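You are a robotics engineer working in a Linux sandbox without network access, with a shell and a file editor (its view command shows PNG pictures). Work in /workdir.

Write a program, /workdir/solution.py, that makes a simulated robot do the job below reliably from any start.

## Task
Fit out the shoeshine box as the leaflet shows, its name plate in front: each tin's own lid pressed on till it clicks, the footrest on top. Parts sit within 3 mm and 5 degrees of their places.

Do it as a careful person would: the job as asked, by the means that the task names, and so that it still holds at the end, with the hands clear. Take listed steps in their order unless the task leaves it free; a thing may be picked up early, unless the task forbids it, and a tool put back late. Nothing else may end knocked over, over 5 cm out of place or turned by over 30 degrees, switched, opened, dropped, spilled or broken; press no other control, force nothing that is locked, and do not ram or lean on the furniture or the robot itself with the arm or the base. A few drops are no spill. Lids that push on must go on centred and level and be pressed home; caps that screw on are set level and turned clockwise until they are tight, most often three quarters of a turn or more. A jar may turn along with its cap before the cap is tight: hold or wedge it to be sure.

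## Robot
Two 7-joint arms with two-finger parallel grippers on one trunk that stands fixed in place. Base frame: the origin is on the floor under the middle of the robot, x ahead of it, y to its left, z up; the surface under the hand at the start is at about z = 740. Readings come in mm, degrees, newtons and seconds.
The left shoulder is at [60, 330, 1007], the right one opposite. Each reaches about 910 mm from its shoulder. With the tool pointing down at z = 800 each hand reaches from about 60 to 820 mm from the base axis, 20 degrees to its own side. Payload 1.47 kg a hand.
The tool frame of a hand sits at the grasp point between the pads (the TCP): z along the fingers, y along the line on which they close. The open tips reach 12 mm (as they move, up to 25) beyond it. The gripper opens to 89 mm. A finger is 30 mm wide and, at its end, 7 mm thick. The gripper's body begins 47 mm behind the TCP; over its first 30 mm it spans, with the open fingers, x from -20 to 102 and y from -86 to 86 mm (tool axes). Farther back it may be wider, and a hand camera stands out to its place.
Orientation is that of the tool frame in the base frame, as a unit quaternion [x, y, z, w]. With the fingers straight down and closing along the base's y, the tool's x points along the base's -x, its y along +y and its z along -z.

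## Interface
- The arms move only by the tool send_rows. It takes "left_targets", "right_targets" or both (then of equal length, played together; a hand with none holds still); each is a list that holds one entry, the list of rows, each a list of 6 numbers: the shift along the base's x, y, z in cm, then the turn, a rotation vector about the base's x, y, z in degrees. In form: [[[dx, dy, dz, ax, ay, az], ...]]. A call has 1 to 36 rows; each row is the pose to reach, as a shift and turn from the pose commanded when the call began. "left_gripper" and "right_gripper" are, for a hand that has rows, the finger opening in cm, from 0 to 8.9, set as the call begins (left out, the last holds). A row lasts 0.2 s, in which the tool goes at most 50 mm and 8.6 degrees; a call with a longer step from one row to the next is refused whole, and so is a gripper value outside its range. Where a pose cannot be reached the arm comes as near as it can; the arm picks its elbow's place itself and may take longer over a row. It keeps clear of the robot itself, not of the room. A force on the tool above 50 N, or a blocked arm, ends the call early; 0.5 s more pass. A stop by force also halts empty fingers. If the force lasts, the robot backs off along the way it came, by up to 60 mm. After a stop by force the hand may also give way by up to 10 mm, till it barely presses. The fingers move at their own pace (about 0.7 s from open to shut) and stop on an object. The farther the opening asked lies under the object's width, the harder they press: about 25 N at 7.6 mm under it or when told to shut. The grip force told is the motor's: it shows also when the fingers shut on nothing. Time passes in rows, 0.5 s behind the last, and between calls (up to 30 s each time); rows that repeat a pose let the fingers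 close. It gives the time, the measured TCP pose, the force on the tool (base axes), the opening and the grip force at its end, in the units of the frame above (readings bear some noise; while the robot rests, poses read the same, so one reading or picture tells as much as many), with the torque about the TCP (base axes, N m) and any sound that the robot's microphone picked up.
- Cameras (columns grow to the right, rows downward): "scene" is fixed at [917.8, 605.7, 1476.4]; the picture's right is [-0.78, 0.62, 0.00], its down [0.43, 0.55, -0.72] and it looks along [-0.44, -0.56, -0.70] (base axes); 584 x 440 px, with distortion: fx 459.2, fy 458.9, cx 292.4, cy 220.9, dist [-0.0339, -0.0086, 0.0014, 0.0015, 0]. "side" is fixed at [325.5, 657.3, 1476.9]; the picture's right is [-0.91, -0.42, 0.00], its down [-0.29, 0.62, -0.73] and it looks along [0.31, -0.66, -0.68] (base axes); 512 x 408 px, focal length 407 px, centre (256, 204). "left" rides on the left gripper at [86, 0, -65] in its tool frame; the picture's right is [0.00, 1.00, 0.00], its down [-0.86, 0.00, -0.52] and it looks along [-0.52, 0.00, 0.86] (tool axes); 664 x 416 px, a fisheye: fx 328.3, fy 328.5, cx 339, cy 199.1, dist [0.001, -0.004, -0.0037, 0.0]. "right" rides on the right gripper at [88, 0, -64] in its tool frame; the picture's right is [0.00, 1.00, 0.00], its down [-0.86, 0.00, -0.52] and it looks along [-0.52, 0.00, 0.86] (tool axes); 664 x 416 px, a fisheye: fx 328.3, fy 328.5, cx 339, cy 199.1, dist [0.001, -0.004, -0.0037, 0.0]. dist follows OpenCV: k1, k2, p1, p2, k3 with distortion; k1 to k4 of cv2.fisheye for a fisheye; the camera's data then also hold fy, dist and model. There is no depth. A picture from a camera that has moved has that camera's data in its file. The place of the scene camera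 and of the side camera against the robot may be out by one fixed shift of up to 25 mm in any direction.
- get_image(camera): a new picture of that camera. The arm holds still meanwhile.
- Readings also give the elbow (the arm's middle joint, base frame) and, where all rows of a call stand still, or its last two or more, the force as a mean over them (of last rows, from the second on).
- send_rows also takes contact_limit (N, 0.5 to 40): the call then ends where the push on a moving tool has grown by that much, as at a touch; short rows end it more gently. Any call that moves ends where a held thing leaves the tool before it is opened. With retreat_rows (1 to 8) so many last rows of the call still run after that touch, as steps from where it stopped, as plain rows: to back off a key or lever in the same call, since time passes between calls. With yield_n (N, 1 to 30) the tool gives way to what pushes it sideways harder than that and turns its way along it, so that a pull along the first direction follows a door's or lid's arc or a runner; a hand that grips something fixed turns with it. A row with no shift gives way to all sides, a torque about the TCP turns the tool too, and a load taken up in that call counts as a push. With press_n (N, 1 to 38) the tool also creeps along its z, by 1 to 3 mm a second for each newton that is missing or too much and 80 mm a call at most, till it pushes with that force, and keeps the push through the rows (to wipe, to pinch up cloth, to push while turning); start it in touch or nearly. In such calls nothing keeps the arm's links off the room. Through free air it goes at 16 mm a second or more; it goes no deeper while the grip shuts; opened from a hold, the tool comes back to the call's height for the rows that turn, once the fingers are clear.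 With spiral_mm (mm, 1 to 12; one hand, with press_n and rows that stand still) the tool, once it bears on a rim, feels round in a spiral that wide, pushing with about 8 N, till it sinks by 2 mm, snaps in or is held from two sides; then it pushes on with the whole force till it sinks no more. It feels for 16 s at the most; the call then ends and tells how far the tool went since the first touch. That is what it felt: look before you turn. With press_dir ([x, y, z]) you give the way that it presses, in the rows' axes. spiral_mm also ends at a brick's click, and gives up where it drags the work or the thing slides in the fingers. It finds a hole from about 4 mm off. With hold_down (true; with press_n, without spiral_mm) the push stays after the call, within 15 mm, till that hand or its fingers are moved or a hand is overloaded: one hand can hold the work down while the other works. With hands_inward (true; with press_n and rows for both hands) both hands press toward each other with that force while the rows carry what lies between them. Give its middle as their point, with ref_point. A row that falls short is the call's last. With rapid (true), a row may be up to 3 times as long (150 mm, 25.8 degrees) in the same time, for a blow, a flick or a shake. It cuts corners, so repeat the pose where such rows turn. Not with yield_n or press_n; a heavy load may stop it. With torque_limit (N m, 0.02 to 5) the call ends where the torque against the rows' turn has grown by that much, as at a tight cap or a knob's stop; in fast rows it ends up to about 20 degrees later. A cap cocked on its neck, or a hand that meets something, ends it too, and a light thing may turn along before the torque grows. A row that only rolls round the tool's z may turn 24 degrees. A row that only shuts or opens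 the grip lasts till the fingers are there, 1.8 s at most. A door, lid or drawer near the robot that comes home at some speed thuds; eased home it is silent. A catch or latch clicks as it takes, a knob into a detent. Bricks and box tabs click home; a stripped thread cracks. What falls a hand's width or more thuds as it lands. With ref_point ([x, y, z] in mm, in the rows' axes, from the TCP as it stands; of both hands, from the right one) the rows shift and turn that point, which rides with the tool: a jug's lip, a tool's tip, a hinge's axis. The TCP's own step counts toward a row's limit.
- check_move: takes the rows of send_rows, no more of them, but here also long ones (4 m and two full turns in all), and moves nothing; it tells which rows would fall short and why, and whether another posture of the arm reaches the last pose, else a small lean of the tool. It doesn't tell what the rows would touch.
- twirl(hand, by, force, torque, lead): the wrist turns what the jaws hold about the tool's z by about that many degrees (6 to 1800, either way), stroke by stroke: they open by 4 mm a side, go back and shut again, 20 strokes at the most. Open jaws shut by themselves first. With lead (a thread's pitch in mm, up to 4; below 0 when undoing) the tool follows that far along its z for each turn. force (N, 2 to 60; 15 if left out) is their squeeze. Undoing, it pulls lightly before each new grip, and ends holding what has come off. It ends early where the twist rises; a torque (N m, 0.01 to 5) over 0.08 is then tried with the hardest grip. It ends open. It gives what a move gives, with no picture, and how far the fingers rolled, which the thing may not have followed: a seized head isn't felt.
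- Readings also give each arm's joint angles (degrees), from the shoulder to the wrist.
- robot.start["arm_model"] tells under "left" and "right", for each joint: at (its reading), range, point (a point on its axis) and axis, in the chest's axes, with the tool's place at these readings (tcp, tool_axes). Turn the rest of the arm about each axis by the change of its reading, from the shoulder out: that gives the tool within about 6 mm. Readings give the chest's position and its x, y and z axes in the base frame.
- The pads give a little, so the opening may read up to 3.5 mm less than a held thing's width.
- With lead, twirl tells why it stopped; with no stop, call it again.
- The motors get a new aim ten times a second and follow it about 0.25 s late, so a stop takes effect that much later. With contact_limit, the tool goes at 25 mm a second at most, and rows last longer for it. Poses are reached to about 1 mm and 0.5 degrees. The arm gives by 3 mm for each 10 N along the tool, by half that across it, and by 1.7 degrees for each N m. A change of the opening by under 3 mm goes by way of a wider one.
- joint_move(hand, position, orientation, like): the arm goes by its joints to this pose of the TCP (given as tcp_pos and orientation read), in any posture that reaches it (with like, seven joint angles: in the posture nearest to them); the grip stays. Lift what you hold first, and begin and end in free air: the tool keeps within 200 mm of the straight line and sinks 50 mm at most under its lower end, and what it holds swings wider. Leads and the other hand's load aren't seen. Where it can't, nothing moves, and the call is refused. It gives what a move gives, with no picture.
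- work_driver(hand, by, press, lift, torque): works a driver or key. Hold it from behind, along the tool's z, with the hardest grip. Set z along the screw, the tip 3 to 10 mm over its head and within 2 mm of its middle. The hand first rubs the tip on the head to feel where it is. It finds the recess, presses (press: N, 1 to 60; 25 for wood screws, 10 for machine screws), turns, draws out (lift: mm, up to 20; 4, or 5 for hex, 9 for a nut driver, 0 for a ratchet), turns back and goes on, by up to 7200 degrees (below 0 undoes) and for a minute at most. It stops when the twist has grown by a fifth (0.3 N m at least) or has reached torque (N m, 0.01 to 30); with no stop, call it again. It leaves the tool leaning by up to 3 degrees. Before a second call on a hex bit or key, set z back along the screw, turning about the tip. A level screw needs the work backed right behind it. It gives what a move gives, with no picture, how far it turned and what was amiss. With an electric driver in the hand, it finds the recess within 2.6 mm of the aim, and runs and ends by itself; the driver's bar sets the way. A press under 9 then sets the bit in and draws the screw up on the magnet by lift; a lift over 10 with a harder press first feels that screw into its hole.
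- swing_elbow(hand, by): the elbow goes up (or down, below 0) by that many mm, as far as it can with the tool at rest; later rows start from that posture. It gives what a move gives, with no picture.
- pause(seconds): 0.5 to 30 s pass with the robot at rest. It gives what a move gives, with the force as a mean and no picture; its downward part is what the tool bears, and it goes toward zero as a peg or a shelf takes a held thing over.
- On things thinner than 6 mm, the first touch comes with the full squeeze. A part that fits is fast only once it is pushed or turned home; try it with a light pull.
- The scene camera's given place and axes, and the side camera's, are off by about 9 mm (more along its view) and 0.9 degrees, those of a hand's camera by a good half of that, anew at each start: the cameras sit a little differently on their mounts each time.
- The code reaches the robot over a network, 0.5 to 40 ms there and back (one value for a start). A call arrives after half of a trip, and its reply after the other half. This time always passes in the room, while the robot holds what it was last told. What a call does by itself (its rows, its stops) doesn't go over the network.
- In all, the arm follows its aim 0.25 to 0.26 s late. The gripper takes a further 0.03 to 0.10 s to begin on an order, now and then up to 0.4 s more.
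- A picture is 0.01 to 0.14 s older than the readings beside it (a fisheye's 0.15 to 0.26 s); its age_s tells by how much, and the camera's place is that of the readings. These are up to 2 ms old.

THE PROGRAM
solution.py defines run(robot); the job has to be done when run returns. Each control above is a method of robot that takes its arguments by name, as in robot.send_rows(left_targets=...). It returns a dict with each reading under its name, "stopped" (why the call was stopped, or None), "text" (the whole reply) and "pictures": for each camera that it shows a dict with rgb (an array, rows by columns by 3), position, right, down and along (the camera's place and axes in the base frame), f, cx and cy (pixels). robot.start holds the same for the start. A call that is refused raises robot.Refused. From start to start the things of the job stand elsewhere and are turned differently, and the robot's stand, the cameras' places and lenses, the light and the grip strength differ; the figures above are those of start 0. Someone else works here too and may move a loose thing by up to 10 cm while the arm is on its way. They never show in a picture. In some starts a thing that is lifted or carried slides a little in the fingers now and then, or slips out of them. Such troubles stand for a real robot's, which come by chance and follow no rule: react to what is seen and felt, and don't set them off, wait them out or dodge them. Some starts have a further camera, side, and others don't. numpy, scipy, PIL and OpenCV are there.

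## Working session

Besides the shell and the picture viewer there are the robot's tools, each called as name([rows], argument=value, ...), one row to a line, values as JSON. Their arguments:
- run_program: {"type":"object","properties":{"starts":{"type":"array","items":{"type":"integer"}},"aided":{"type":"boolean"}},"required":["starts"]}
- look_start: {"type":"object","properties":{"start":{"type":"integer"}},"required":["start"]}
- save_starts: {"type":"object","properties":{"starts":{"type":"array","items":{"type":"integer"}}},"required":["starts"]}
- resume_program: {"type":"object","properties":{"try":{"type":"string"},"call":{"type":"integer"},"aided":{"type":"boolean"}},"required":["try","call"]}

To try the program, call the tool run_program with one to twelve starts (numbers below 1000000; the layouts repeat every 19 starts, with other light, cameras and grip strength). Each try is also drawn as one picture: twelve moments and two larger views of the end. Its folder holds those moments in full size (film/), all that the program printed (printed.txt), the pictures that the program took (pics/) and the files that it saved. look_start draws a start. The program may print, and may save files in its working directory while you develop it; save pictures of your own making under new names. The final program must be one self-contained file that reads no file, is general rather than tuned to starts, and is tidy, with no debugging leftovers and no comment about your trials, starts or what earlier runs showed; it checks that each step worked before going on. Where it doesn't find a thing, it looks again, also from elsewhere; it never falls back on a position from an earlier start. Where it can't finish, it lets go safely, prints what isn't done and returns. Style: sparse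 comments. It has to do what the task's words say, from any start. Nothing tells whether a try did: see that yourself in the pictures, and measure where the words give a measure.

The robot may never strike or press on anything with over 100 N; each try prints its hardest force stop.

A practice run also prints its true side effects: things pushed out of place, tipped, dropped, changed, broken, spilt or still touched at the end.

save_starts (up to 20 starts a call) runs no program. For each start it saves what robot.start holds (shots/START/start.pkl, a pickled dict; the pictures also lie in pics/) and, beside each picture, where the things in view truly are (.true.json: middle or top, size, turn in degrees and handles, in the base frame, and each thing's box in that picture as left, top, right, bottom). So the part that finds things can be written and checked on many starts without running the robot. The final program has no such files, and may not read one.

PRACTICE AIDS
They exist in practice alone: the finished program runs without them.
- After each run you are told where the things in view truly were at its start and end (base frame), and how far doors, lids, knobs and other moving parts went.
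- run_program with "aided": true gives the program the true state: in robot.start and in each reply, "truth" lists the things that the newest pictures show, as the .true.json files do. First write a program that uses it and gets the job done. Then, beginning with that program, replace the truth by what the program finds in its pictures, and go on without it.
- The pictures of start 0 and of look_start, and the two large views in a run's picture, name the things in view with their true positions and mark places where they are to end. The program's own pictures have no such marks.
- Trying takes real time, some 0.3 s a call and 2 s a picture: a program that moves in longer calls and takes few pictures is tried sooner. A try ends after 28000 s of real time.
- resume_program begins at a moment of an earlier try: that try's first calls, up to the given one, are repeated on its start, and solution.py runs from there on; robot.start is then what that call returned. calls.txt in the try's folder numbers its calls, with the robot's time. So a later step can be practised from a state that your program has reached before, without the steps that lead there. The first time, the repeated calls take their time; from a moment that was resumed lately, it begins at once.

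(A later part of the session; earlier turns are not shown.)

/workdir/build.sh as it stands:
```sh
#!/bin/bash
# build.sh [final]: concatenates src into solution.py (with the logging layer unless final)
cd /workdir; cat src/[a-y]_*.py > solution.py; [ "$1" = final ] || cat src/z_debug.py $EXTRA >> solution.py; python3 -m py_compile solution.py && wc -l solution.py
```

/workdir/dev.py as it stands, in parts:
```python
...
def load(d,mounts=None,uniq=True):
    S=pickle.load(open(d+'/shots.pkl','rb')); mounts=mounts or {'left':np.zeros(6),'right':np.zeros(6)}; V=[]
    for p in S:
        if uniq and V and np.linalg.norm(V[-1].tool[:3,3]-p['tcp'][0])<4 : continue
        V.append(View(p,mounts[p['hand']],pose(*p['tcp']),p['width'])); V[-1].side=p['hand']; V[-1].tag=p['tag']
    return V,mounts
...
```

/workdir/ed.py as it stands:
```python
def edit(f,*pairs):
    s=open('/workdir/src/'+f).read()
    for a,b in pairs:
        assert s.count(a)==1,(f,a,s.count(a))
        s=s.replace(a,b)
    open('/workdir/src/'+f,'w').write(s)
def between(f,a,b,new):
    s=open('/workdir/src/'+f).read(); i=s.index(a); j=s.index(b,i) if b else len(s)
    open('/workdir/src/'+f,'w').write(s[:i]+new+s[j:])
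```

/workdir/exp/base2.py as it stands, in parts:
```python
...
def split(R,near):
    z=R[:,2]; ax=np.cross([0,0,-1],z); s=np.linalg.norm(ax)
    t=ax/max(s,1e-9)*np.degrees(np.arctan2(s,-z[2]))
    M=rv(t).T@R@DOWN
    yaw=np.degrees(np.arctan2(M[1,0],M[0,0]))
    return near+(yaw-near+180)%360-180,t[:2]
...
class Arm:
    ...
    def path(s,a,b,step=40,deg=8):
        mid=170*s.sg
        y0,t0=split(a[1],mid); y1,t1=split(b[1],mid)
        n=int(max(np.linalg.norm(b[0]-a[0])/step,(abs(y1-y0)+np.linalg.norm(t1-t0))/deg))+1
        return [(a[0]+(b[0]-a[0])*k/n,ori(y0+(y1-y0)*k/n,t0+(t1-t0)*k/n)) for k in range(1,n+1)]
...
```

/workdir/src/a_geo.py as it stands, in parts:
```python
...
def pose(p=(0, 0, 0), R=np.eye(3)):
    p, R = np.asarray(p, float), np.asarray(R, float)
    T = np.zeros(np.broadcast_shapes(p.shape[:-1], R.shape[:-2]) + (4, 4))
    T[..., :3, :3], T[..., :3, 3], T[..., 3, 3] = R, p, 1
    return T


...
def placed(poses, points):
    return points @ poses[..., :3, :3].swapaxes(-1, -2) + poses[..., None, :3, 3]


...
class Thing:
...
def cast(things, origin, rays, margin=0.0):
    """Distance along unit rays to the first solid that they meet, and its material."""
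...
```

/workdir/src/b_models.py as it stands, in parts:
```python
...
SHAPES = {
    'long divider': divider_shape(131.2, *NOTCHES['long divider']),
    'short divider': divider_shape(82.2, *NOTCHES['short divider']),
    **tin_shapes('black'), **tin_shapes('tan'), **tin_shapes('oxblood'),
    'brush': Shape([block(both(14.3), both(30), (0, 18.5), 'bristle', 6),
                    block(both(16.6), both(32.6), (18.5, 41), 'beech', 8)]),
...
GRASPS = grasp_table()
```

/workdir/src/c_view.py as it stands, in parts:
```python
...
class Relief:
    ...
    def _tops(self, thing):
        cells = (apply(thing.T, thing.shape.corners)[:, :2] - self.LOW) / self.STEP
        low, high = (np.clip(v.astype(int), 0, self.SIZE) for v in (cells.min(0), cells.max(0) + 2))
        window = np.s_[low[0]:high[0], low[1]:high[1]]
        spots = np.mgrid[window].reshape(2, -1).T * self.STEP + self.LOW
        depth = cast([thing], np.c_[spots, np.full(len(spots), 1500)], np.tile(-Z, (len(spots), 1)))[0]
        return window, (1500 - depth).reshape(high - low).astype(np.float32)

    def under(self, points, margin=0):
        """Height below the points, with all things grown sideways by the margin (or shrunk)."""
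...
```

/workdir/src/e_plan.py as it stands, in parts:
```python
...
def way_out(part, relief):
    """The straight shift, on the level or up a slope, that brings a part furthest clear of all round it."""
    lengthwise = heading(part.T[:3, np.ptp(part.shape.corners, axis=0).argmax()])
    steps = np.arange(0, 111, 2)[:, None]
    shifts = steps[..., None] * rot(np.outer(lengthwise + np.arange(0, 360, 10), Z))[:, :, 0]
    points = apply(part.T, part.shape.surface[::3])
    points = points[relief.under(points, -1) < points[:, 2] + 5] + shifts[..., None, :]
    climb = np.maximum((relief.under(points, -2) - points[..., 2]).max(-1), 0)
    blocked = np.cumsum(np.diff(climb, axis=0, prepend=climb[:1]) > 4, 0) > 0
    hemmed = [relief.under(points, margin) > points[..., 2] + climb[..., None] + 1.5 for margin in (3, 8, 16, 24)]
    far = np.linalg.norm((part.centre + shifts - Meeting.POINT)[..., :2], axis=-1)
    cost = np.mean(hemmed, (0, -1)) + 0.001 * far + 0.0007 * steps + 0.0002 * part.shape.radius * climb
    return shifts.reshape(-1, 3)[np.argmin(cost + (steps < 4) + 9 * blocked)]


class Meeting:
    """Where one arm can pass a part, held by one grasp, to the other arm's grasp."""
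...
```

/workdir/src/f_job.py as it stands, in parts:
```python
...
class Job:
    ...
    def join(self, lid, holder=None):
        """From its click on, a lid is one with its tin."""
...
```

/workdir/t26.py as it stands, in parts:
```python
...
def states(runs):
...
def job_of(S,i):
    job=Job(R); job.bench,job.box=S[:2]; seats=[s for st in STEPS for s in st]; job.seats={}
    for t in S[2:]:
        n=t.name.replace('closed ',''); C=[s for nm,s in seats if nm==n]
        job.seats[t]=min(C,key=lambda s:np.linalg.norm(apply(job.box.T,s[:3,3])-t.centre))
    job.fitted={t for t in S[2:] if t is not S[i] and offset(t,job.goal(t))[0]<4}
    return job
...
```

```bash
cd /workdir && cat t32.py && cat t34.py | head -40 && cat t26.py | head -40; cat sum.sh flow.sh brief.sh; sed -n 270,302p src/c_view.py
```

```text
exec(open('/workdir/t26.py').read().split("if __name__")[0])
def probe(job,p):
    rel=job.relief(p); t=time.time(); st=Stances(job.arms,p,p.T,GRASPS[p.name],rel)
    tools, widths, cost = map(np.concatenate, zip(*(rough_pinches(p, seed) for seed in range(20))))
    crowd,gaps=crowding(tools,widths,rel); tot=np.array([a_.strain(tools,20)+cost+crowd for a_ in job.arms]); j=tot.min(0).argmin()
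    t=time.time(); sh=way_out(p,rel)
    print(p.name,p.centre.round(),'table %.1f'%st.cost.min(),'rough %.1f'%tot.min(),np.isfinite(tot).any(0).sum(),'out',sh,'t %.1f'%(time.time()-t)); return sh
if __name__=='__main__':
    V=loadrun('024_start77'); S=scene(V[38].meta); i=[t.name for t in S].index('long divider'); job=job_of(S,i); p=S[i]
    p.T=pose(probe(job,p))@p.T; probe(job,p)
    V=loadrun('024_start78'); views=[V[k] for k in (189,190,191)]; S=scene(views[-1].meta); c=S[1].centre
    p=Thing('tan lid',SHAPES['tan lid']); identify([p],views,S,lambda q:np.linalg.norm((q-c)[:,:2],axis=1)<170,lambda n:[]); S.append(p)
    job=job_of(S,len(S)-1); probe(job,p); probe(job,job.tin_of(p)); plan=job.plan(p,job.goal(p),job.relief(p)); print(plan.cost,plan.grasp.T,plan.move)
"""false covers in the normal flow? and meeting poses"""
exec(open('/workdir/t26.py').read().split("if __name__")[0])
for run,k,S,i,b in states(sys.argv[1:]):
    p=S[i]; job=job_of(S,i)
    if job.uncover(p,job.goal(p)): print(run,k,p.name,'covered by',job.aside[0].name,p.centre.round(),job.aside[0].centre.round())
job=job_of(S,i); p=Thing('tan tin',SHAPES['tan tin']); G=GRASPS['tan tin']
a=[g for g in G if g.T[2,2]>.999][0]; b=[g for g in G if g.T[2,2]<-.999][0]
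for gv,tk in (job.arms,job.arms[::-1]):
    m=Meeting(gv,tk,p,a,b); print(m.cost,(m.T@a.T)[:3,2],np.round(gv.wrist(m.T@a.T)),np.round(tk.wrist(m.T@m.turn@b.T)))
p=Thing('short divider',SHAPES['short divider']); G=GRASPS['short divider']
a=[g for g in G if g.width==40][0]; b=[g for g in G if g.T[2,2]<-.999 and g.T[1,3]==0][0]
for gv,tk in (job.arms,job.arms[::-1]):
    m=Meeting(gv,tk,p,a,b); print(m.cost,m.cost<np.inf and ((m.T@a.T)[:3,2],np.round(gv.wrist(m.T@a.T)),np.round(tk.wrist(m.T@m.turn@b.T))))
"""random landings: is there a plan?"""
exec(open('/workdir/dev.py').read())
class R:
    start=pickle.load(open('/workdir/shots/0/start.pkl','rb'))
def landing(p,rel,a,b,rng):
    for _ in range(50):
        t=rng.uniform(0,.25) if rng.random()<.5 else rng.random()
        c=a+(b-a)*t+rng.normal(0,28,3); L=LIES[p.kind]; lie=L[rng.integers(len(L))]
        if p.kind=='divider': lie=ON_X
        if p.kind=='post' : lie=ON_Y if rng.random()<.85 else ON_X
        if p.kind in('bottle','dauber') and rng.random()<.5: lie=L[1]
        yaw=rng.uniform(0,360) if p.kind not in ('divider','footrest') else rng.normal(0,15)
        T=rel.rested(p.shape,(pose(c,rot(0,0,yaw)@lie)@pose(-p.shape.centre))[None])[0]
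        for k in range(8):
            T0=T; T=rel.settled(p.shape,T)
            if angle(T0[2,:3],T[2,:3])<0.7: break
        else: continue
        q=Thing(p.name,p.shape,T)
        if angle(T[2,:3],lie[2])<50 and not any(overlap(q,o) for o in S if o is not p): return T
def states(runs):
  for run in runs:
    V=loadrun(run); M=pickle.load(open(glob.glob(f'/workdir/runs/{run}*')[0]+'/meta.pkl','rb')); seen=set()
    for k,m in enumerate(M):
        if m['held'] and not M[k-1]['held']:
            a,b=scene(M[k-1]),scene(m)
            if len(a)!=len(b): continue
            i=max([i for i,t in enumerate(a) if t.name==m['held']],key=lambda i:np.linalg.norm(a[i].centre-b[i].centre))
            yield run,k,a,i,b[i].centre
def job_of(S,i):
    job=Job(R); job.bench,job.box=S[:2]; seats=[s for st in STEPS for s in st]; job.seats={}
    for t in S[2:]:
        n=t.name.replace('closed ',''); C=[s for nm,s in seats if nm==n]
        job.seats[t]=min(C,key=lambda s:np.linalg.norm(apply(job.box.T,s[:3,3])-t.centre))
    job.fitted={t for t in S[2:] if t is not S[i] and offset(t,job.goal(t))[0]<4}
    return job
if __name__=='__main__':
  rng=np.random.default_rng(int(sys.argv[1])); out=[]
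  for run,k,S,i,b in states(sys.argv[2:]):
    p=S[i]; job=job_of(S,i); rel=job.relief(p); a=p.centre; T0=p.T
    for n in range(4):
#!/bin/bash
for d in /workdir/runs/$1*; do echo "--- $(basename $d)"; grep -E "TROUBLE|STAGED|HOPELESS|LIFTCLEAR|DRAG|UNCOVER|LOST|False|MISSING|PRESS|   !|NO PLAN|ASIDE|handed|Traceback|Error|end t|struck \['|calls [0-9][0-9] |found [a-z ]* (0\.|1\.[01])|Meeting|Stances|would fall|check_move .*short" $d/log.txt | cut -c1-${2:-200} | head -${3:-40}; done
#!/bin/bash
# flow.sh RUN "from pattern" lines
n=$(grep -n "$2" runs/$1*/log.txt | head -1 | cut -d: -f1); tail -n +$n runs/$1*/log.txt | grep -E "^==|STAGED|TROUBLE|HOPELESS|DRAG|UNCOVER|LIFTCLEAR|MISSING|found|NO PLAN|struck \['|confirm False|PRESS|set_down False|leant|Traceback" | grep -vE "== review|slipped out" | sed -E 's/ call [0-9]+ t [0-9]+//; s/ call [0-9]+//; s/ +/ /g; s/ box \[.*//; s/ yaw .*//; s/the fingers //; s/oxblood/ox/; s/divider/div/; s/ ?\[ ?/[/g; s/\. / /g' | cut -c1-100 | uniq | head -${3:-100} | paste -sd'|'
#!/bin/bash
# brief.sh RUN from to : compact log
grep -vE "hardest press|^  box |^ seat .* True|still_there .* True|check_move|^== review|reviewed; struck \[\]|^ LOST|slipped out|^  gripped|set_down True.* calls [12]$|inserted True.*calls [1-5] " runs/$1*/log.txt | sed -E 's/ wrist .*\] ([a-zA-Z]+)$/ \1/; s/ gap [0-9.]+ at \[[^]]*\]//; s/ confirm/ c/; s/belief/b/; s/support/s/g; s/ call [0-9]+ t [0-9]+//; s/ +/ /g; s/ box \[.*//' | cut -c1-${4:-170} | sed -n "$2,$3p"
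def tell_ends(thing, views, others):
    """Turns a nearly symmetric part end for end if the views bear that out better; tells whether it did."""
    if thing.kind not in MIDDLES:
        return False
    flip = nudged(np.eye(4), np.array([0, 0, 0, 0, 180, 0]), Z * MIDDLES[thing.kind])
    # A tin on edge mirrors the wood, so there its bands have to tell.
    if thing.kind in ('divider', 'lid') or thing.kind == 'tin' and abs(thing.T[2, 2]) > 0.5:
        wrong = (notches_shown if thing.kind == 'divider' else top_shown)(thing, views, others) < 0
    else:
        edges = thing.shape.edges
        odd = KDTree(edges[:, :3]).query(apply(flip, edges[:, :3]))[0] > 2.2
        colour, outline, _ = rate(thing.shape, np.array([thing.T, thing.T @ flip]), views, edges=edges[odd])
        wrong = np.argmax(outline + 0.1 * colour)
    if wrong:
        thing.T = thing.T @ flip
    return wrong


def rate(shape, poses, views, detail=1.0, edges=None):
    """How well colours and edges in the views bear out each pose, and how much of it they show."""
    pick = np.random.default_rng(0)
    share = np.cumsum(shape.faces[:, 6])
    count = int(160 * detail)
    faces = shape.faces[np.searchsorted(share, (np.arange(count) + pick.random(count)) / count * share[-1])]
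    edges = shape.edges if edges is None else edges
    edges = pick.permutation(edges)[:int(detail * min(len(edges), 900) * (detail > 0.4))]
    faces, edges = faces.astype(np.float32), edges.astype(np.float32)
    colour, outline, sight = np.zeros((3, len(poses)))
    for view in views:
        centres = poses[:, :3, :3] @ shape.centre + poses[:, :3, 3]
        far = np.linalg.norm(centres - view.eye, axis=1)
        near = np.flatnonzero((far < 520) & (angle(centres - view.eye, view.T[:3, 2])
                                             < 52 + np.degrees(shape.radius / far)))
```

```bash
cd /workdir && export OMP_NUM_THREADS=1 && cat > /tmp/e1.py <<'E'
from ed import *
edit('e_plan.py',("0.0002 * part.shape.radius * climb","8e-6 * part.shape.radius ** 2 * climb"))
E
PYTHONPATH=. python3 /tmp/e1.py && python3 t32.py
cat > t35.py <<'E'
"""all meeting pairs for dividers"""
exec(open('/workdir/t26.py').read().split("if __name__")[0])
run,k,S,i,b=next(states(['023_start70'])); job=job_of(S,i)
for name in ('short divider','long divider','post','footrest','brush','bottle','dauber','tan lid','tan tin'):
    p=Thing(name,SHAPES[name]); G=GRASPS[name]; sq=[g for g in G if abs(g.T[:3,2]).max()>.999]
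    C=np.array([[Meeting(*job.arms,p,a,b).cost for b in sq] for a in sq])
    print(name,len(sq),np.round(C.min(1),1))
E
python3 t35.py
```

```text
long divider [ 727. -169.  759.] table inf rough inf 0 out [21.03 58.32  0.  ] t 0.3
long divider [ 748. -111.  759.] table inf rough 7.4 6 out [-0.12 40.    0.  ] t 0.2
tan lid [ 568. -185.  777.] table inf rough inf 0 out [ 1.25 13.94  0.  ] t 0.2
tan tin [ 574. -168.  767.] table inf rough 7.3 3 out [2.55 7.58 0.  ] t 0.1
inf [[-0.71  0.    0.71 -5.23]
 [ 0.    1.    0.    0.  ]
 [-0.71  0.   -0.71 28.45]
 [ 0.    0.    0.    1.  ]] <__main__.Stances object at 0x7f5a532d7ad0>
short divider 16 [2.  2.  2.9 2.  2.9 2.  2.  2.  3.  2.  3.1 2.  2.  2.  2.  2. ]
long divider 16 [2. 2. 2. 2. 2. 2. 2. 2. 2. 2. 2. 2. 2. 2. 2. 2.]
post 24 [2.  2.1 2.1 2.1 2.2 2.  2.  2.  2.  2.  2.  2.  2.1 2.1 2.  2.  2.  2.  2.  2.  2.  2.  2.  2. ]
footrest 20 [inf inf inf inf 3.  2.  2.9 2.  2.  2.  2.  2.  9.1 9.1 3.1 2.  2.  2.9 2.  2. ]
brush 10 [2.1 2.1 9.2 9.2 2.1 2.1 2.1 2.1 9.  9. ]
bottle 12 [2.  2.  8.9 8.9 2.  2.  2.1 2.1 2.  2.  2.  2. ]
dauber 8 [2.1 2.1 2.1 2.2 2.2 2.1 2.1 2.1]
tan lid 8 [2.1 2.1 2.1 2.1 2.1 2.1 2.1 2.1]
tan tin 6 [2.1 2.1 2.1 2.1 2.1 2.1]
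```

```bash
cd /workdir && ./build.sh
```

```text
2102 solution.py
```

run_program(starts=[86,87,88,89,90,91,92,93,94,95,96,97], aided=true)

```text
start 86: the program did not end by itself; ended at 110 s after 54 calls; force stops 0; side effects: none; picture: runs/026_start86/film.png
truly, at the start (base frame, mm): long divider middle [751.0, -17.0, 769.0], turned -90.0 degrees; short divider middle [731.0, 318.0, 769.0], turned -90.0 degrees; footrest post middle [427.0, -46.0, 751.0], turned 1.0 degrees; short divider middle [731.0, -352.0, 769.0], turned -90.0 degrees; footrest post middle [342.0, -122.0, 746.0], turned -6.0 degrees; footrest middle [471.0, -17.0, 757.0], turned -90.0 degrees; small black polish tin middle [504.0, 403.0, 759.0], turned 97.0 degrees; small tan polish tin middle [501.0, 286.0, 759.0], turned -90.0 degrees; small oxblood polish tin middle [501.0, 204.0, 759.0], turned -90.0 degrees; wax dauber middle [406.0, 275.0, 774.0], turned 79.0 degrees; shoe white bottle middle [377.0, 167.0, 786.0], turned -95.0 degrees; small buffing brush middle [418.0, -449.0, 766.0], turned -164.0 degrees; small black polish lid middle [501.0, -320.0, 754.0], turned -90.0 degrees; small tan polish lid middle [501.0, -238.0, 754.0], turned -90.0 degrees; small oxblood polish lid middle [501.0, -402.0, 754.0], turned -90.0 degrees; shoeshine box middle [616.0, -17.0, 774.0], turned -90.0 degrees
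truly, at the end (base frame, mm): long divider middle [751.0, -17.0, 769.0], turned -90.0 degrees; short divider middle [731.0, 318.0, 769.0], turned -90.0 degrees; footrest post middle [427.0, -46.0, 751.0], turned 1.0 degrees; short divider middle [731.0, -352.0, 769.0], turned -90.0 degrees; footrest post middle [342.0, -122.0, 746.0], turned -6.0 degrees; footrest middle [471.0, -17.0, 757.0], turned -90.0 degrees; small black polish tin middle [504.0, 403.0, 759.0], turned 97.0 degrees; small tan polish tin middle [501.0, 286.0, 759.0], turned -90.0 degrees; small oxblood polish tin middle [501.0, 204.0, 759.0], turned -90.0 degrees; wax dauber middle [406.0, 275.0, 774.0], turned 79.0 degrees; shoe white bottle middle [377.0, 167.0, 786.0], turned -95.0 degrees; small buffing brush middle [418.0, -449.0, 766.0], turned -164.0 degrees; small black polish lid middle [501.0, -320.0, 754.0], turned -90.0 degrees; small tan polish lid middle [501.0, -238.0, 754.0], turned -90.0 degrees; small oxblood polish lid middle [501.0, -402.0, 754.0], turned -90.0 degrees; leaflet middle [882.0, -17.0, 882.0], turned -90.0 degrees

start 87: the program ran to its end; ended at 1794 s after 673 calls; force stops 0; side effects: none; picture: runs/026_start87/film.png
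truly, at the start (base frame, mm): long divider middle [801.0, -67.0, 769.0], turned -90.0 degrees; short divider middle [781.0, 268.0, 769.0], turned -90.0 degrees; footrest post middle [403.0, 76.0, 746.0], turned 134.0 degrees; short divider middle [781.0, -402.0, 769.0], turned -90.0 degrees; footrest post middle [463.0, -472.0, 752.0], turned -145.0 degrees; footrest middle [521.0, -67.0, 757.0], turned -90.0 degrees; small black polish tin middle [558.0, 403.0, 755.0], turned -85.0 degrees; small tan polish tin middle [570.0, 247.0, 759.0], turned 23.0 degrees; small oxblood polish tin middle [551.0, 154.0, 759.0], turned -90.0 degrees; wax dauber middle [707.0, 218.0, 783.0], turned -150.0 degrees; shoe white bottle middle [423.0, 363.0, 757.0], turned -90.0 degrees; small buffing brush middle [636.0, -386.0, 770.0], turned -65.0 degrees; small black polish lid middle [551.0, -370.0, 754.0], turned -90.0 degrees; small tan polish lid middle [551.0, -288.0, 754.0], turned -90.0 degrees; small oxblood polish lid middle [541.0, -465.0, 754.0], turned 47.0 degrees; shoeshine box middle [666.0, -67.0, 774.0], turned -90.0 degrees
truly, at the end (base frame, mm): long divider middle [661.0, -73.0, 777.0], turned -90.0 degrees; short divider middle [662.0, -28.0, 777.0], turned -1.0 degrees; footrest post middle [663.0, 74.0, 834.0], turned -1.0 degrees; short divider middle [662.0, -118.0, 777.0], turned -1.0 degrees; footrest post middle [661.0, -221.0, 834.0], turned 180.0 degrees; footrest middle [662.0, -74.0, 900.0], turned -91.0 degrees; small tan polish tin middle [618.0, -73.0, 767.0], turned -10.0 degrees; small oxblood polish tin middle [618.0, -163.0, 767.0], turned -108.0 degrees; wax dauber middle [705.0, 16.0, 791.0], turned -168.0 degrees; shoe white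 bottle middle [704.0, -73.0, 803.0], turned -13.0 degrees; small buffing brush middle [704.0, -163.0, 778.0], turned 90.0 degrees; small black polish lid middle [619.0, 18.0, 775.0], turned -48.0 degrees; small tan polish lid middle [618.0, -73.0, 775.0], turned -52.0 degrees; small oxblood polish lid middle [618.0, -163.0, 775.0], turned 108.0 degrees
the short divider slipped out of the fingers
The box is fitted out.

start 88: the simulator could not run this start; take another

start 89: the simulator could not run this start; take another

start 90: the program ran to its end; ended at 1644 s after 601 calls; force stops 0; side effects: none; picture: runs/026_start90/film.png
truly, at the start (base frame, mm): long divider middle [751.0, -117.0, 769.0], turned -90.0 degrees; short divider middle [731.0, 218.0, 769.0], turned -90.0 degrees; footrest post middle [689.0, 282.0, 826.0], turned 60.0 degrees; short divider middle [731.0, -452.0, 769.0], turned -90.0 degrees; footrest post middle [350.0, -235.0, 746.0], turned 21.0 degrees; footrest middle [471.0, -117.0, 757.0], turned -90.0 degrees; small black polish tin middle [482.0, 281.0, 759.0], turned 24.0 degrees; small tan polish tin middle [501.0, 186.0, 759.0], turned -90.0 degrees; small oxblood polish tin middle [501.0, 104.0, 759.0], turned -90.0 degrees; wax dauber middle [632.0, 226.0, 783.0], turned 46.0 degrees; shoe white bottle middle [832.0, 204.0, 795.0], turned -35.0 degrees; small buffing brush middle [589.0, -483.0, 770.0], turned -111.0 degrees; small black polish lid middle [501.0, -420.0, 754.0], turned -90.0 degrees; small tan polish lid middle [521.0, -338.0, 754.0], turned -24.0 degrees; small oxblood polish lid middle [501.0, -502.0, 754.0], turned -90.0 degrees; shoeshine box middle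 [616.0, -117.0, 774.0], turned -90.0 degrees
truly, at the end (base frame, mm): long divider middle [616.0, -117.0, 777.0], turned -90.0 degrees; short divider middle [617.0, -72.0, 777.0], turned 0.0 degrees; footrest post middle [616.0, 31.0, 834.0], turned 0.0 degrees; short divider middle [616.0, -163.0, 777.0], turned 0.0 degrees; footrest post middle [616.0, -265.0, 834.0], turned 180.0 degrees; footrest middle [617.0, -117.0, 900.0], turned -90.0 degrees; small black polish tin middle [573.0, -28.0, 767.0], turned -18.0 degrees; small tan polish tin middle [573.0, -117.0, 767.0], turned -111.0 degrees; small oxblood polish tin middle [574.0, -207.0, 767.0], turned -84.0 degrees; wax dauber middle [659.0, -27.0, 791.0], turned -68.0 degrees; shoe white bottle middle [659.0, -117.0, 803.0], turned -126.0 degrees; small buffing brush middle [660.0, -208.0, 778.0], turned -90.0 degrees; small black polish lid middle [573.0, -28.0, 775.0], turned -34.0 degrees; small tan polish lid middle [573.0, -117.0, 775.0], turned -62.0 degrees; small oxblood polish lid middle [574.0, -207.0, 775.0], turned -21.0 degrees
The box is fitted out.

start 91: the program ran to its end; ended at 1768 s after 655 calls; force stops 0; side effects: none; picture: runs/026_start91/film.png
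truly, at the start (base frame, mm): long divider middle [751.0, -167.0, 769.0], turned -90.0 degrees; short divider middle [731.0, 168.0, 769.0], turned -90.0 degrees; footrest post middle [845.0, 94.0, 757.0], turned -137.0 degrees; short divider middle [731.0, -502.0, 769.0], turned -90.0 degrees; footrest post middle [338.0, -403.0, 746.0], turned -16.0 degrees; footrest middle [471.0, -167.0, 757.0], turned -90.0 degrees; small black polish tin middle [494.0, 234.0, 759.0], turned -30.0 degrees; small tan polish tin middle [490.0, 128.0, 759.0], turned -124.0 degrees; small oxblood polish tin middle [501.0, 54.0, 759.0], turned -90.0 degrees; wax dauber middle [810.0, 197.0, 783.0], turned -71.0 degrees; shoe white bottle middle [608.0, 281.0, 795.0], turned 121.0 degrees; small buffing brush middle [587.0, -399.0, 770.0], turned -174.0 degrees; small black polish lid middle [501.0, -470.0, 754.0], turned -90.0 degrees; small tan polish lid middle [501.0, -388.0, 754.0], turned -90.0 degrees; small oxblood polish lid middle [487.0, -598.0, 754.0], turned 99.0 degrees; shoeshine box middle [616.0, -167.0, 774.0], turned -90.0 degrees
truly, at the end (base frame, mm): long divider middle [616.0, -167.0, 777.0], turned -90.0 degrees; short divider middle [616.0, -122.0, 777.0], turned 0.0 degrees; footrest post middle [617.0, -19.0, 834.0], turned 0.0 degrees; short divider middle [616.0, -211.0, 777.0], turned 0.0 degrees; footrest post middle [616.0, -314.0, 834.0], turned 180.0 degrees; footrest middle [617.0, -167.0, 900.0], turned -90.0 degrees; small black polish tin middle [574.0, -76.0, 767.0], turned -66.0 degrees; small tan polish tin middle [573.0, -166.0, 767.0], turned -131.0 degrees; small oxblood polish tin middle [573.0, -258.0, 767.0], turned -92.0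 degrees; wax dauber middle [659.0, -76.0, 791.0], turned -140.0 degrees; shoe white bottle middle [660.0, -166.0, 803.0], turned -6.0 degrees; small buffing brush middle [660.0, -258.0, 778.0], turned -90.0 degrees; small black polish lid middle [574.0, -76.0, 775.0], turned -26.0 degrees; small tan polish lid middle [573.0, -166.0, 775.0], turned -43.0 degrees; small oxblood polish lid middle [573.0, -258.0, 775.0], turned 175.0 degrees; shoeshine box middle [616.0, -167.0, 774.0], turned -90.0 degrees
The box is fitted out.

start 92: the simulator could not run this start; take another

start 93: the program did not end by itself; ended at 110 s after 54 calls; force stops 0; side effects: none; picture: runs/026_start93/film.png
truly, at the start (base frame, mm): long divider middle [751.0, 33.0, 769.0], turned -90.0 degrees; short divider middle [731.0, 368.0, 769.0], turned -90.0 degrees; footrest post middle [601.0, 237.0, 826.0], turned 16.0 degrees; short divider middle [731.0, -302.0, 769.0], turned -90.0 degrees; footrest post middle [636.0, -421.0, 754.0], turned 111.0 degrees; footrest middle [471.0, 33.0, 757.0], turned -90.0 degrees; small black polish tin middle [501.0, 418.0, 759.0], turned -90.0 degrees; small tan polish tin middle [501.0, 336.0, 759.0], turned -90.0 degrees; small oxblood polish tin middle [487.0, 263.0, 759.0], turned 127.0 degrees; wax dauber middle [407.0, 330.0, 774.0], turned -83.0 degrees; shoe white bottle middle [826.0, 316.0, 795.0], turned -117.0 degrees; small buffing brush middle [793.0, -378.0, 770.0], turned 74.0 degrees; small black polish lid middle [508.0, -264.0, 754.0], turned 32.0 degrees; small tan polish lid middle [501.0, -188.0, 754.0], turned -90.0 degrees; small oxblood polish lid middle [515.0, -404.0, 754.0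], turned -129.0 degrees; shoeshine box middle [616.0, 33.0, 774.0], turned -90.0 degrees
truly, at the end (base frame, mm): long divider middle [751.0, 33.0, 769.0], turned -90.0 degrees; short divider middle [731.0, 368.0, 769.0], turned -90.0 degrees; footrest post middle [601.0, 237.0, 826.0], turned 16.0 degrees; short divider middle [731.0, -302.0, 769.0], turned -90.0 degrees; footrest post middle [636.0, -421.0, 754.0], turned 111.0 degrees; footrest middle [471.0, 33.0, 757.0], turned -90.0 degrees; small black polish tin middle [501.0, 418.0, 759.0], turned -90.0 degrees; small tan polish tin middle [501.0, 336.0, 759.0], turned -90.0 degrees; small oxblood polish tin middle [487.0, 263.0, 759.0], turned 127.0 degrees; wax dauber middle [407.0, 330.0, 774.0], turned -83.0 degrees; shoe white bottle middle [826.0, 316.0, 795.0], turned -117.0 degrees; small buffing brush middle [793.0, -378.0, 770.0], turned 74.0 degrees; small black polish lid middle [508.0, -264.0, 754.0], turned 32.0 degrees; small tan polish lid middle [501.0, -188.0, 754.0], turned -90.0 degrees; small oxblood polish lid middle [515.0, -404.0, 754.0], turned -129.0 degrees; leaflet middle [882.0, 33.0, 882.0], turned -90.0 degrees

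start 94: the program ran to its end; ended at 2001 s after 745 calls; force stops 0; side effects: none; picture: runs/026_start94/film.png
truly, at the start (base frame, mm): long divider middle [751.0, -117.0, 769.0], turned -90.0 degrees; short divider middle [731.0, 218.0, 769.0], turned -90.0 degrees; footrest post middle [374.0, -93.0, 746.0], turned -2.0 degrees; short divider middle [731.0, -452.0, 769.0], turned -90.0 degrees; footrest post middle [441.0, -473.0, 755.0], turned -109.0 degrees; footrest middle [471.0, -117.0, 757.0], turned -90.0 degrees; small black polish tin middle [501.0, 268.0, 759.0], turned -90.0 degrees; small tan polish tin middle [501.0, 186.0, 759.0], turned -90.0 degrees; small oxblood polish tin middle [501.0, 104.0, 759.0], turned -90.0 degrees; wax dauber middle [520.0, 415.0, 757.0], turned -145.0 degrees; shoe white bottle middle [652.0, 392.0, 757.0], turned 178.0 degrees; small buffing brush middle [389.0, -314.0, 761.0], turned 110.0 degrees; small black polish lid middle [501.0, -420.0, 754.0], turned -90.0 degrees; small tan polish lid middle [513.0, -343.0, 754.0], turned -170.0 degrees; small oxblood polish lid middle [491.0, -545.0, 754.0], turned 113.0 degrees; shoeshine box middle [616.0, -117.0, 774.0], turned -90.0 degrees
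truly, at the end (base frame, mm): long divider middle [614.0, -117.0, 777.0], turned -91.0 degrees; short divider middle [615.0, -72.0, 777.0], turned 0.0 degrees; footrest post middle [616.0, 30.0, 834.0], turned 180.0 degrees; short divider middle [614.0, -162.0, 777.0], turned 0.0 degrees; footrest post middle [614.0, -264.0, 834.0], turned 180.0 degrees; footrest middle [614.0, -117.0, 900.0], turned -90.0 degrees; small black polish tin middle [572.0, -27.0, 767.0], turned -126.0 degrees; small tan polish tin middle [571.0, -117.0, 767.0], turned -115.0 degrees; small oxblood polish tin middle [572.0, -206.0, 767.0], turned -89.0 degrees; wax dauber middle [659.0, -28.0, 791.0], turned -90.0 degrees; shoe white bottle middle [659.0, -118.0, 803.0], turned 27.0 degrees; small buffing brush middle [657.0, -207.0, 778.0], turned -91.0 degrees; small black polish lid middle [572.0, -27.0, 775.0], turned -34.0 degrees; small tan polish lid middle [571.0, -117.0, 775.0], turned -121.0 degrees; small oxblood polish lid middle [572.0, -206.0, 775.0], turned -135.0 degrees
the post does not go into its place
the footrest is no longer where it was
The box is fitted out.

start 95: the simulator could not run this start; take another

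start 96: the simulator could not run this start; take another

start 97: the simulator could not run this start; take another
```

```bash
cd /workdir; ls runs | tail -13; for s in 86 93; do echo "-- $s"; ls -la runs/026_start$s | head -20; tail -5 runs/026_start$s/printed.txt; tail -5 runs/026_start$s/log.txt; tail -4 runs/026_start$s/calls.txt | cut -c1-250; done; ls -la runs/026_start88; free -m; cat /sys/fs/cgroup/memory.max /sys/fs/cgroup/memory.peak /sys/fs/cgroup/memory.events 2>/dev/null; df -h /workdir /tmp; nproc
```

```text
025_start85
026_start86
026_start87
026_start88
026_start89
026_start90
026_start91
026_start92
026_start93
026_start94
026_start95
026_start96
026_start97
-- 86
total 1540
drwxr-xr-x  4 agent agent    4096 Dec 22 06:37 .
drwxr-xr-x 88 agent agent    4096 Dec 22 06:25 ..
-rw-r--r--  1 agent agent    1082 Jan  1  1970 calls.txt
drwxr-xr-x  2 agent agent    4096 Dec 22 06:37 film
-rw-r--r--  1 agent agent 1439579 Jan  1  1970 film.png
-rw-r--r--  1 agent agent     166 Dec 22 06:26 log.txt
drwxr-xr-x  2 agent agent    4096 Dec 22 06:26 pics
-rw-r--r--  1 agent agent       0 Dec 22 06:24 printed.txt
-rw-r--r--  1 agent agent  108812 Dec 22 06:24 solution.py
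calibrate 0.64 [616.5 -16.9 749. ] err [ 0.5  0.1 -0. ] tilt 0.0/0 yaw 0.0 [array([-0.3,  0.6,  2.9,  0.3, -0. , -0.2]), array([-4. , -2.9, -1.4, -0. ,  0.4,  0.1])]
51 107.8 s send_rows
52 107.8 s get_image
53 110.4 s send_rows
54 110.4 s get_image
-- 93
total 1548
drwxr-xr-x  4 agent agent    4096 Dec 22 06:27 .
drwxr-xr-x 88 agent agent    4096 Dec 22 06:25 ..
-rw-r--r--  1 agent agent    1082 Jan  1  1970 calls.txt
drwxr-xr-x  2 agent agent    4096 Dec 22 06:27 film
-rw-r--r--  1 agent agent 1447790 Jan  1  1970 film.png
-rw-r--r--  1 agent agent     166 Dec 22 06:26 log.txt
drwxr-xr-x  2 agent agent    4096 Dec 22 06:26 pics
-rw-r--r--  1 agent agent       0 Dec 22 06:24 printed.txt
-rw-r--r--  1 agent agent  108812 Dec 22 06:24 solution.py
calibrate 0.66 [615.5  33.4 749. ] err [-0.5  0.4 -0. ] tilt 0.0/0 yaw 0.0 [array([-4.8, -4.1,  1. , -0.1,  0.3,  0.5]), array([-0.1, -3.1, -2.2, -0.6, -0.5, -0.1])]
51 107.6 s send_rows
52 107.6 s get_image
53 110.2 s send_rows
54 110.2 s get_image
total 128
drwxr-xr-x  4 agent agent   4096 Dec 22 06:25 .
drwxr-xr-x 88 agent agent   4096 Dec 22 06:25 ..
drwxr-xr-x  2 agent agent   4096 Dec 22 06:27 .link
-rw-r--r--  1 agent agent    166 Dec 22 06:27 log.txt
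drwxr-xr-x  2 agent agent   4096 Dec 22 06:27 pics
-rw-r--r--  1 agent agent      0 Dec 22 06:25 printed.txt
-rw-r--r--  1 agent agent 108812 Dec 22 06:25 solution.py
               total        used        free      shared  buff/cache   available
Mem:            3987         439        3508          13         310        3547
Swap:              0           0           0
Filesystem      Size  Used Avail Use% Mounted on
/dev/vda        252G  6.1G   76G   8% /
/dev/vda        252G  6.1G   76G   8% /
2
```

```bash
cd /workdir && ./sum.sh 026
```

```text
--- 026_start86
--- 026_start87
   ! 144 left [637.3 -21.5 856.3] J [30. 49.  2. 63. -2. 68. 32.] ['stopped in row 4 (left hand): the held thing left the tool; the commanded pose is now the measured one']
 TROUBLE the short divider slipped out of the fingers call 145 pic 42
 LOST short divider last fit 0.30 pic 42 call 145
 plan left cost 7.6 w 34 gap 7.0 at [14.4  0.  30. ] tilt 6>60 az 73 wrist [341.  40.  17.  10.] [107.  92. -59.  49.] Meeting
  handed over [-19. -27.  -1. 134.  -0.  73. -20.] [ -2.  -9.  30. 129.  43.  42.  41.]
  inserted True [-0.4  0.5  4. ] calls 37 from call 581
end t 2878 cpu 359 calls 673 pics 173
--- 026_start88
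--- 026_start89
--- 026_start90
  found brush 1.14 [ 589. -484.  769.] err [ 0.2 -0.9 -0.5] tilt 0.0/0 yaw -0.3
  MISSING post
end t 2693 cpu 349 calls 601 pics 168
--- 026_start91
  inserted True [ 0.8 -2.4 -0.5] calls 25 from call 571
end t 2834 cpu 413 calls 655 pics 168
--- 026_start92
--- 026_start93
--- 026_start94
  inserted True [-4.   0.1  0.3] calls 25 from call 106
  inserted False [ 1.  -2.2 44.1] calls 64 from call 530
 TROUBLE the post does not go into its place call 595 pic 136
 LOST footrest last fit 0.06 pic 155 call 664
 TROUBLE the footrest is no longer where it was call 664 pic 155
 NO PLAN
 LOST footrest last fit 0.82 pic 162 call 688
  LIFTCLEAR footrest True
end t 3046 cpu 379 calls 745 pics 180
--- 026_start95
--- 026_start96
--- 026_start97
```

```bash
cd /workdir && export OMP_NUM_THREADS=1 && cat > /tmp/e1.py <<'E'
from ed import *
between('c_view.py','    def lift(self, poses, points, margin, headroom):','    def settled(self, shape, T):','''    def sunk(self, poses, points, margin):
        """How far below the surface each pose puts the deepest of its points."""
        flat, points = poses.reshape(-1, 4, 4).astype(np.float32), points.astype(np.float32)
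        batches = (placed(batch, points) for batch in np.array_split(flat, len(flat) * len(points) // 50000 + 1))
        return np.concatenate([(self.under(p, margin) - p[..., 2]).max(1) for p in batches]).reshape(poses.shape[:-2])

    def lift(self, poses, points, margin, headroom):
        """How far each pose must rise for its points to clear everything."""
        return np.maximum(self.sunk(poses, points, margin) + headroom, 0)

    def rested(self, shape, poses):
        """The poses, raised or lowered till the shape touches what is below it."""
        return pose(np.outer(self.sunk(poses, shape.surface[::len(shape.surface) // 220 + 1], -2), Z)) @ poses

''')
E
cat ed.py; PYTHONPATH=. python3 /tmp/e1.py; grep -n -A3 "def rested" src/c_view.py; grep -c "def settled" src/c_view.py; python3 t36.py 026_start90
```

```text
def edit(f,*pairs):
    s=open('/workdir/src/'+f).read()
    for a,b in pairs:
        assert s.count(a)==1,(f,a,s.count(a))
        s=s.replace(a,b)
    open('/workdir/src/'+f,'w').write(s)
def between(f,a,b,new):
    s=open('/workdir/src/'+f).read(); i=s.index(a); j=s.index(b,i) if b else len(s)
    open('/workdir/src/'+f,'w').write(s[:i]+new+s[j:])
377:    def rested(self, shape, poses):
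378-        """The poses, raised or lowered till the shape touches what is below it."""
379-        return pose(np.outer(self.sunk(poses, shape.surface[::len(shape.surface) // 220 + 1], -2), Z)) @ poses
380-
1
imports now 90 peak 90 t 1
module now 144 peak 242 t 4
views now 244 peak 244 t 5
find_box now 343 peak 382 t 7
0.67329944264998
calibrate now 401 peak 401 t 13
identify now 459 peak 741 t 136
[('footrest', np.float64(2.06)), ('post', np.float64(1.98)), ('oxblood tin', np.float64(1.85)), ('black lid', np.float64(1.84)), ('oxblood lid', np.float64(1.81)), ('tan tin', np.float64(1.77)), ('tan lid', np.float64(1.76)), ('black tin', np.float64(1.75)), ('long divider', np.float64(1.64)), ('bottle', np.float64(1.64)), ('short divider', np.float64(1.53)), ('dauber', np.float64(1.33)), ('short divider', np.float64(1.33)), ('brush', np.float64(1.16)), ('post', np.float64(1.28))]
{'rgb': (3237, dtype('float32')), 'cells': (539, dtype('int64')), 'grain': (2158, dtype('float32')), 'grid': (809, dtype('float32')), 'free': (539, dtype('float64')), 'depth': (269, dtype('float32')), 'explained': (269, dtype('float32'))} 803
```

```bash
cd /workdir && ./brief.sh 026_start94 1 200 190 | sed -n '/== long/,$p' | cut -c1-190 | grep -vE "^ c True|hold prior" | head -90
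```

```text
== long divider pic 22
 plan right cost 0.4 w 6 tilt 0>0 az 90 goal
== long divider pic 27
== short divider pic 30
 plan right cost 0.1 w 6 tilt 0>0 az -0 goal
 inserted True [-4. 0.1 0.3] calls 25 from call 106
== short divider pic 35
== short divider pic 38
 plan left cost 0.8 w 6 tilt 0>0 az -0 goal
== short divider pic 43
== black tin pic 46
 plan left cost 1.0 w 48 tilt 0>0 az -45 goal
 set_down True [ 0.7 -0.6 0.1] calls 3
== black tin pic 51
== tan tin pic 54
 plan left cost 1.4 w 48 tilt 0>0 az -45 goal
 set_down True [-0.7 0.2 -0. ] calls 3
== tan tin pic 59
== oxblood tin pic 62
 plan right cost 1.3 w 48 tilt 0>0 az 45 goal
== oxblood tin pic 67
== black lid pic 70
 plan right cost 0.8 w 51.4 tilt 0>0 az 45 goal
 snap in send_rows 298
 pushed True [ 0.7 0.4 -0.4] calls 2
 set_down True [-0.2 -0.2 -0.2] calls 3
== closed black tin pic 75
== tan lid pic 78
 plan right cost 0.5 w 51.4 tilt 0>0 az 45 goal
 snap in send_rows 329
 pushed True [ 0.9 0.7 -1. ] calls 2
 set_down True [-0.1 0.1 -1.3] calls 3
== closed tan tin pic 83
== oxblood lid pic 86
 plan right cost 0.5 w 51.4 tilt 0>0 az 45 goal
 snap in send_rows 364
 pushed True [ 0.5 0.1 -0.1] calls 2
== closed oxblood tin pic 91
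== brush pic 94
 plan right cost 0.7 w 34 tilt 0>0 az 89 goal
== brush pic 99
== dauber pic 102
 plan left cost 3.5 w 26 tilt 38>60 az -105 goal
== dauber pic 107
== bottle pic 110
 plan left cost 3.0 w 26 tilt 30>60 az -105 goal
 set_down True [ 0.3 -0.3 -0.2] calls 3
== bottle pic 115
== post pic 124
 plan right cost 3.6 w 40 tilt 15>75 az -90 goal
== post pic 129
== post pic 132
 plan right cost 2.6 w 40 tilt 45>45 az 90 goal
 inserted False [ 1. -2.2 44.1] calls 64 from call 530
 TROUBLE the post does not go into its place call 595 pic 136
== post pic 144
 plan right cost 2.5 w 40 tilt 45>45 az 90 goal
== post pic 149
== footrest pic 152
 plan right cost 0.6 w 42 tilt 0>0 az 90 goal
 TROUBLE the footrest is no longer where it was call 664 pic 155
 found footrest 2.10 [490. -52. 757.] err [ 0.6 0.6 -0. ] tilt 0.0/0 yaw 0.2
== footrest pic 159
 NO PLAN
 easiest ('left', 'cost 6.3', 'tilt 19', array([489.2, 41.5, 777.5])) of 108
 LIFTCLEAR footrest True
 found footrest 2.06 [389. 59. 748.] err [0.6 0.1 0. ] tilt 0.0/0 yaw 0.1
== footrest pic 166
 plan right cost 0.7 w 42 tilt 0>0 az 90 goal
== footrest pic 171
end t 3046 cpu 379 calls 745 pics 180
```

```bash
cd /workdir && export OMP_NUM_THREADS=1 && cat > /tmp/e1.py <<'E'
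from ed import *
edit('c_view.py',("""        depth = cast([thing], np.c_[spots, np.full(len(spots), 1500)], np.tile(-Z, (len(spots), 1)))[0]
""","""        depth = np.concatenate([cast([thing], np.c_[batch, np.full(len(batch), 1500)], np.tile(-Z, (len(batch), 1)))[0]
                                for batch in np.array_split(spots, len(spots) // 50000 + 1)])
"""))
E
PYTHONPATH=. python3 /tmp/e1.py; python3 t36.py 026_start90 | head -7; sed -n '/== post pic 132/,/== post pic 149/p' runs/026_start94/log.txt | cut -c1-220 | grep -v "seat .* True"
```

```text
imports now 90 peak 90 t 1
module now 145 peak 243 t 4
views now 245 peak 244 t 4
find_box now 343 peak 383 t 6
0.67329944264998
calibrate now 402 peak 401 t 13
identify now 457 peak 456 t 151
== post pic 132 call 508 t 2404
 confirm True belief 2.16 support 0.74 err [ 0.7  0.7 -0. ] tilt 90.0/90
 plan right cost 2.6 w 40 gap 7.0 at [  0.   23.  101.3] tilt 45>45 az 90 wrist [406.  51.  52.  64.] [ 145.   50. -118.   63.] goal
  gripped 39.8 hover support 0.67 call 520
  hold prior err [-0.5  0.2 -0.5] tilt 0.4/0 yaw -0.5 pic 136
  box 1 views 0.70 moved [-0.1 -0.5] err [ 0.8 -0.2  0. ] tilt 0.0/0 yaw -0.4
  inserted False [ 1.  -2.2 44.1] calls 64 from call 530
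 TROUBLE the post does not go into its place call 595 pic 136
  hold prior err [ -0.5 -11.5   1.3] tilt 90.0/90 pic 137
  set_down True [ 0.3 -0.1  1.3] calls 1
== review pic 138 call 604
  box 6 views 0.74 moved [-0.1 -0.2] err [0.8 0.  0. ] tilt 0.0/0 yaw -0.5
 reviewed; struck []
== post pic 144 call 616 t 2660
 confirm True belief 2.17 support 0.75 err [ 0.8  0.5 -0. ] tilt 90.0/90
 plan right cost 2.5 w 40 gap 7.0 at [  0.   23.  101.3] tilt 45>45 az 90 wrist [363.  70.  35.  41.] [ 145.   50. -118.   63.] goal
  gripped 39.9 hover support 0.65 call 629
  hold prior err [-0.6  0.5 -0.4] tilt 0.2/0 yaw -0.4 pic 148
  box 1 views 0.72 moved [-0.2 -0.5] err [ 0.6 -0.4  0. ] tilt 0.0/0 yaw -0.4
  inserted True [-0.5  0.5  0. ] calls 3 from call 639
== post pic 149 call 644 t 2732Exception ignored on flushing sys.stdout:
BrokenPipeError: [Errno 32] Broken pipe
```

```bash
cd /workdir && export OMP_NUM_THREADS=1 && cat > t37.py <<'E'
import pickle,sys,glob,numpy as np
np.set_printoptions(precision=1,suppress=True,linewidth=200)
P=pickle.load(open(glob.glob(f'runs/{sys.argv[1]}*')[0]+'/path.pkl','rb'))
a,b=map(int,sys.argv[3:5]); print(' | '.join('%d %.1f %.1f %.1f'%(p[0],*p[-3:]) for p in P if p[1]==sys.argv[2] and a<=p[0]<=b))
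E
python3 t37.py 026_start94 right 526 596; python3 t37.py 026_start94 right 636 643; python3 - <<'E'
import pickle
M=pickle.load(open('/workdir/runs/026_start94/meta.pkl','rb'))
for k in (135,136,137,148):
    print(k,[(t['name'][-4:],t['centre'],t['yaw'],t['tilt']) for t in M[k]['truth'] if 'post' in t['name'] or 'box' in t['name']])
E
```

```text
526 615.7 8.0 906.8 | 527 615.9 7.7 907.8 | 528 615.8 7.8 908.0 | 529 615.7 7.6 906.5 | 530 615.7 7.5 907.6 | 531 615.8 7.7 898.7 | 532 615.4 8.3 902.3 | 533 615.7 8.4 899.3 | 534 615.9 7.1 902.2 | 535 616.1 6.9 899.3 | 536 616.3 5.4 901.5 | 537 615.8 5.8 900.5 | 538 616.4 10.0 903.3 | 539 616.6 9.9 900.4 | 540 614.2 9.6 902.7 | 541 615.3 8.7 898.6 | 542 613.9 8.3 901.1 | 543 614.8 9.1 899.1 | 544 615.5 5.9 901.8 | 545 615.9 6.0 900.5 | 546 614.3 6.9 903.5 | 547 614.9 7.7 898.5 | 548 617.4 7.0 900.7 | 549 617.2 7.5 900.3 | 550 614.8 5.9 902.7 | 551 614.5 7.6 897.9 | 552 614.6 5.6 900.6 | 553 614.5 5.6 900.3 | 554 615.3 9.7 903.1 | 555 615.5 9.2 899.1 | 556 617.1 9.4 901.9 | 557 617.8 8.8 900.5 | 558 616.5 9.0 902.2 | 559 616.3 9.1 899.0 | 560 616.3 3.6 901.9 | 561 616.2 3.6 900.2 | 562 617.0 8.9 902.3 | 563 617.2 8.6 900.4 | 564 614.7 10.8 903.0 | 565 614.7 9.8 899.4 | 566 616.2 12.8 901.9 | 567 615.9 12.5 900.6 | 568 614.9 10.5 903.0 | 569 615.0 10.7 899.8 | 570 615.1 7.5 902.1 | 571 615.2 6.1 900.2 | 572 615.1 3.2 902.2 | 573 615.3 3.5 900.4 | 574 615.7 12.4 902.6 | 575 616.2 11.9 900.7 | 576 614.8 11.7 903.3 | 577 615.1 11.6 900.4 | 578 616.0 2.1 902.1 | 579 616.2 2.2 900.6 | 580 616.7 9.6 902.5 | 581 616.6 9.3 899.0 | 582 615.3 2.5 902.3 | 583 615.6 2.8 900.7 | 584 614.5 1.5 903.4 | 585 615.6 2.2 900.4 | 586 616.1 9.0 902.9 | 587 616.1 8.8 899.1 | 588 615.2 7.1 901.9 | 589 614.2 8.2 898.6 | 590 614.5 6.6 901.1 | 591 614.5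 6.6 900.3 | 592 615.3 14.7 902.9 | 593 615.8 14.4 900.5 | 594 616.7 5.5 902.7 | 595 615.9 7.3 925.2
636 616.1 6.9 907.5 | 637 615.1 8.0 907.6 | 638 615.1 7.9 907.5 | 639 616.6 8.2 907.3 | 640 615.6 7.6 893.9 | 641 615.8 7.7 858.4 | 642 615.3 8.2 858.4 | 643 616.1 7.6 858.0
135 [('post', [374.0, -93.0, 746.0], -2.0, 90), ('post', [614.0, -264.0, 834.0], 180.0, 0), (' box', [614.0, -117.0, 774.0], -90.0, 0), ('oard', [711.0, -117.0, 750.0], -90.0, 0)]
136 [('post', [616.0, 30.0, 892.0], 180.0, 0), ('post', [614.0, -264.0, 834.0], 180.0, 0), (' box', [614.0, -117.0, 774.0], -90.0, 0), ('oard', [711.0, -117.0, 750.0], -90.0, 0)]
137 [('post', [369.0, -305.0, 766.0], 0.0, 90), ('post', [614.0, -264.0, 834.0], 180.0, 0), (' box', [614.0, -117.0, 774.0], -90.0, 0), ('oard', [711.0, -117.0, 750.0], -90.0, 0)]
148 [('post', [617.0, 30.0, 891.0], 180.0, 0), ('post', [614.0, -264.0, 834.0], 180.0, 0), (' box', [614.0, -117.0, 774.0], -90.0, 0), ('oard', [711.0, -117.0, 750.0], -90.0, 0)]
```

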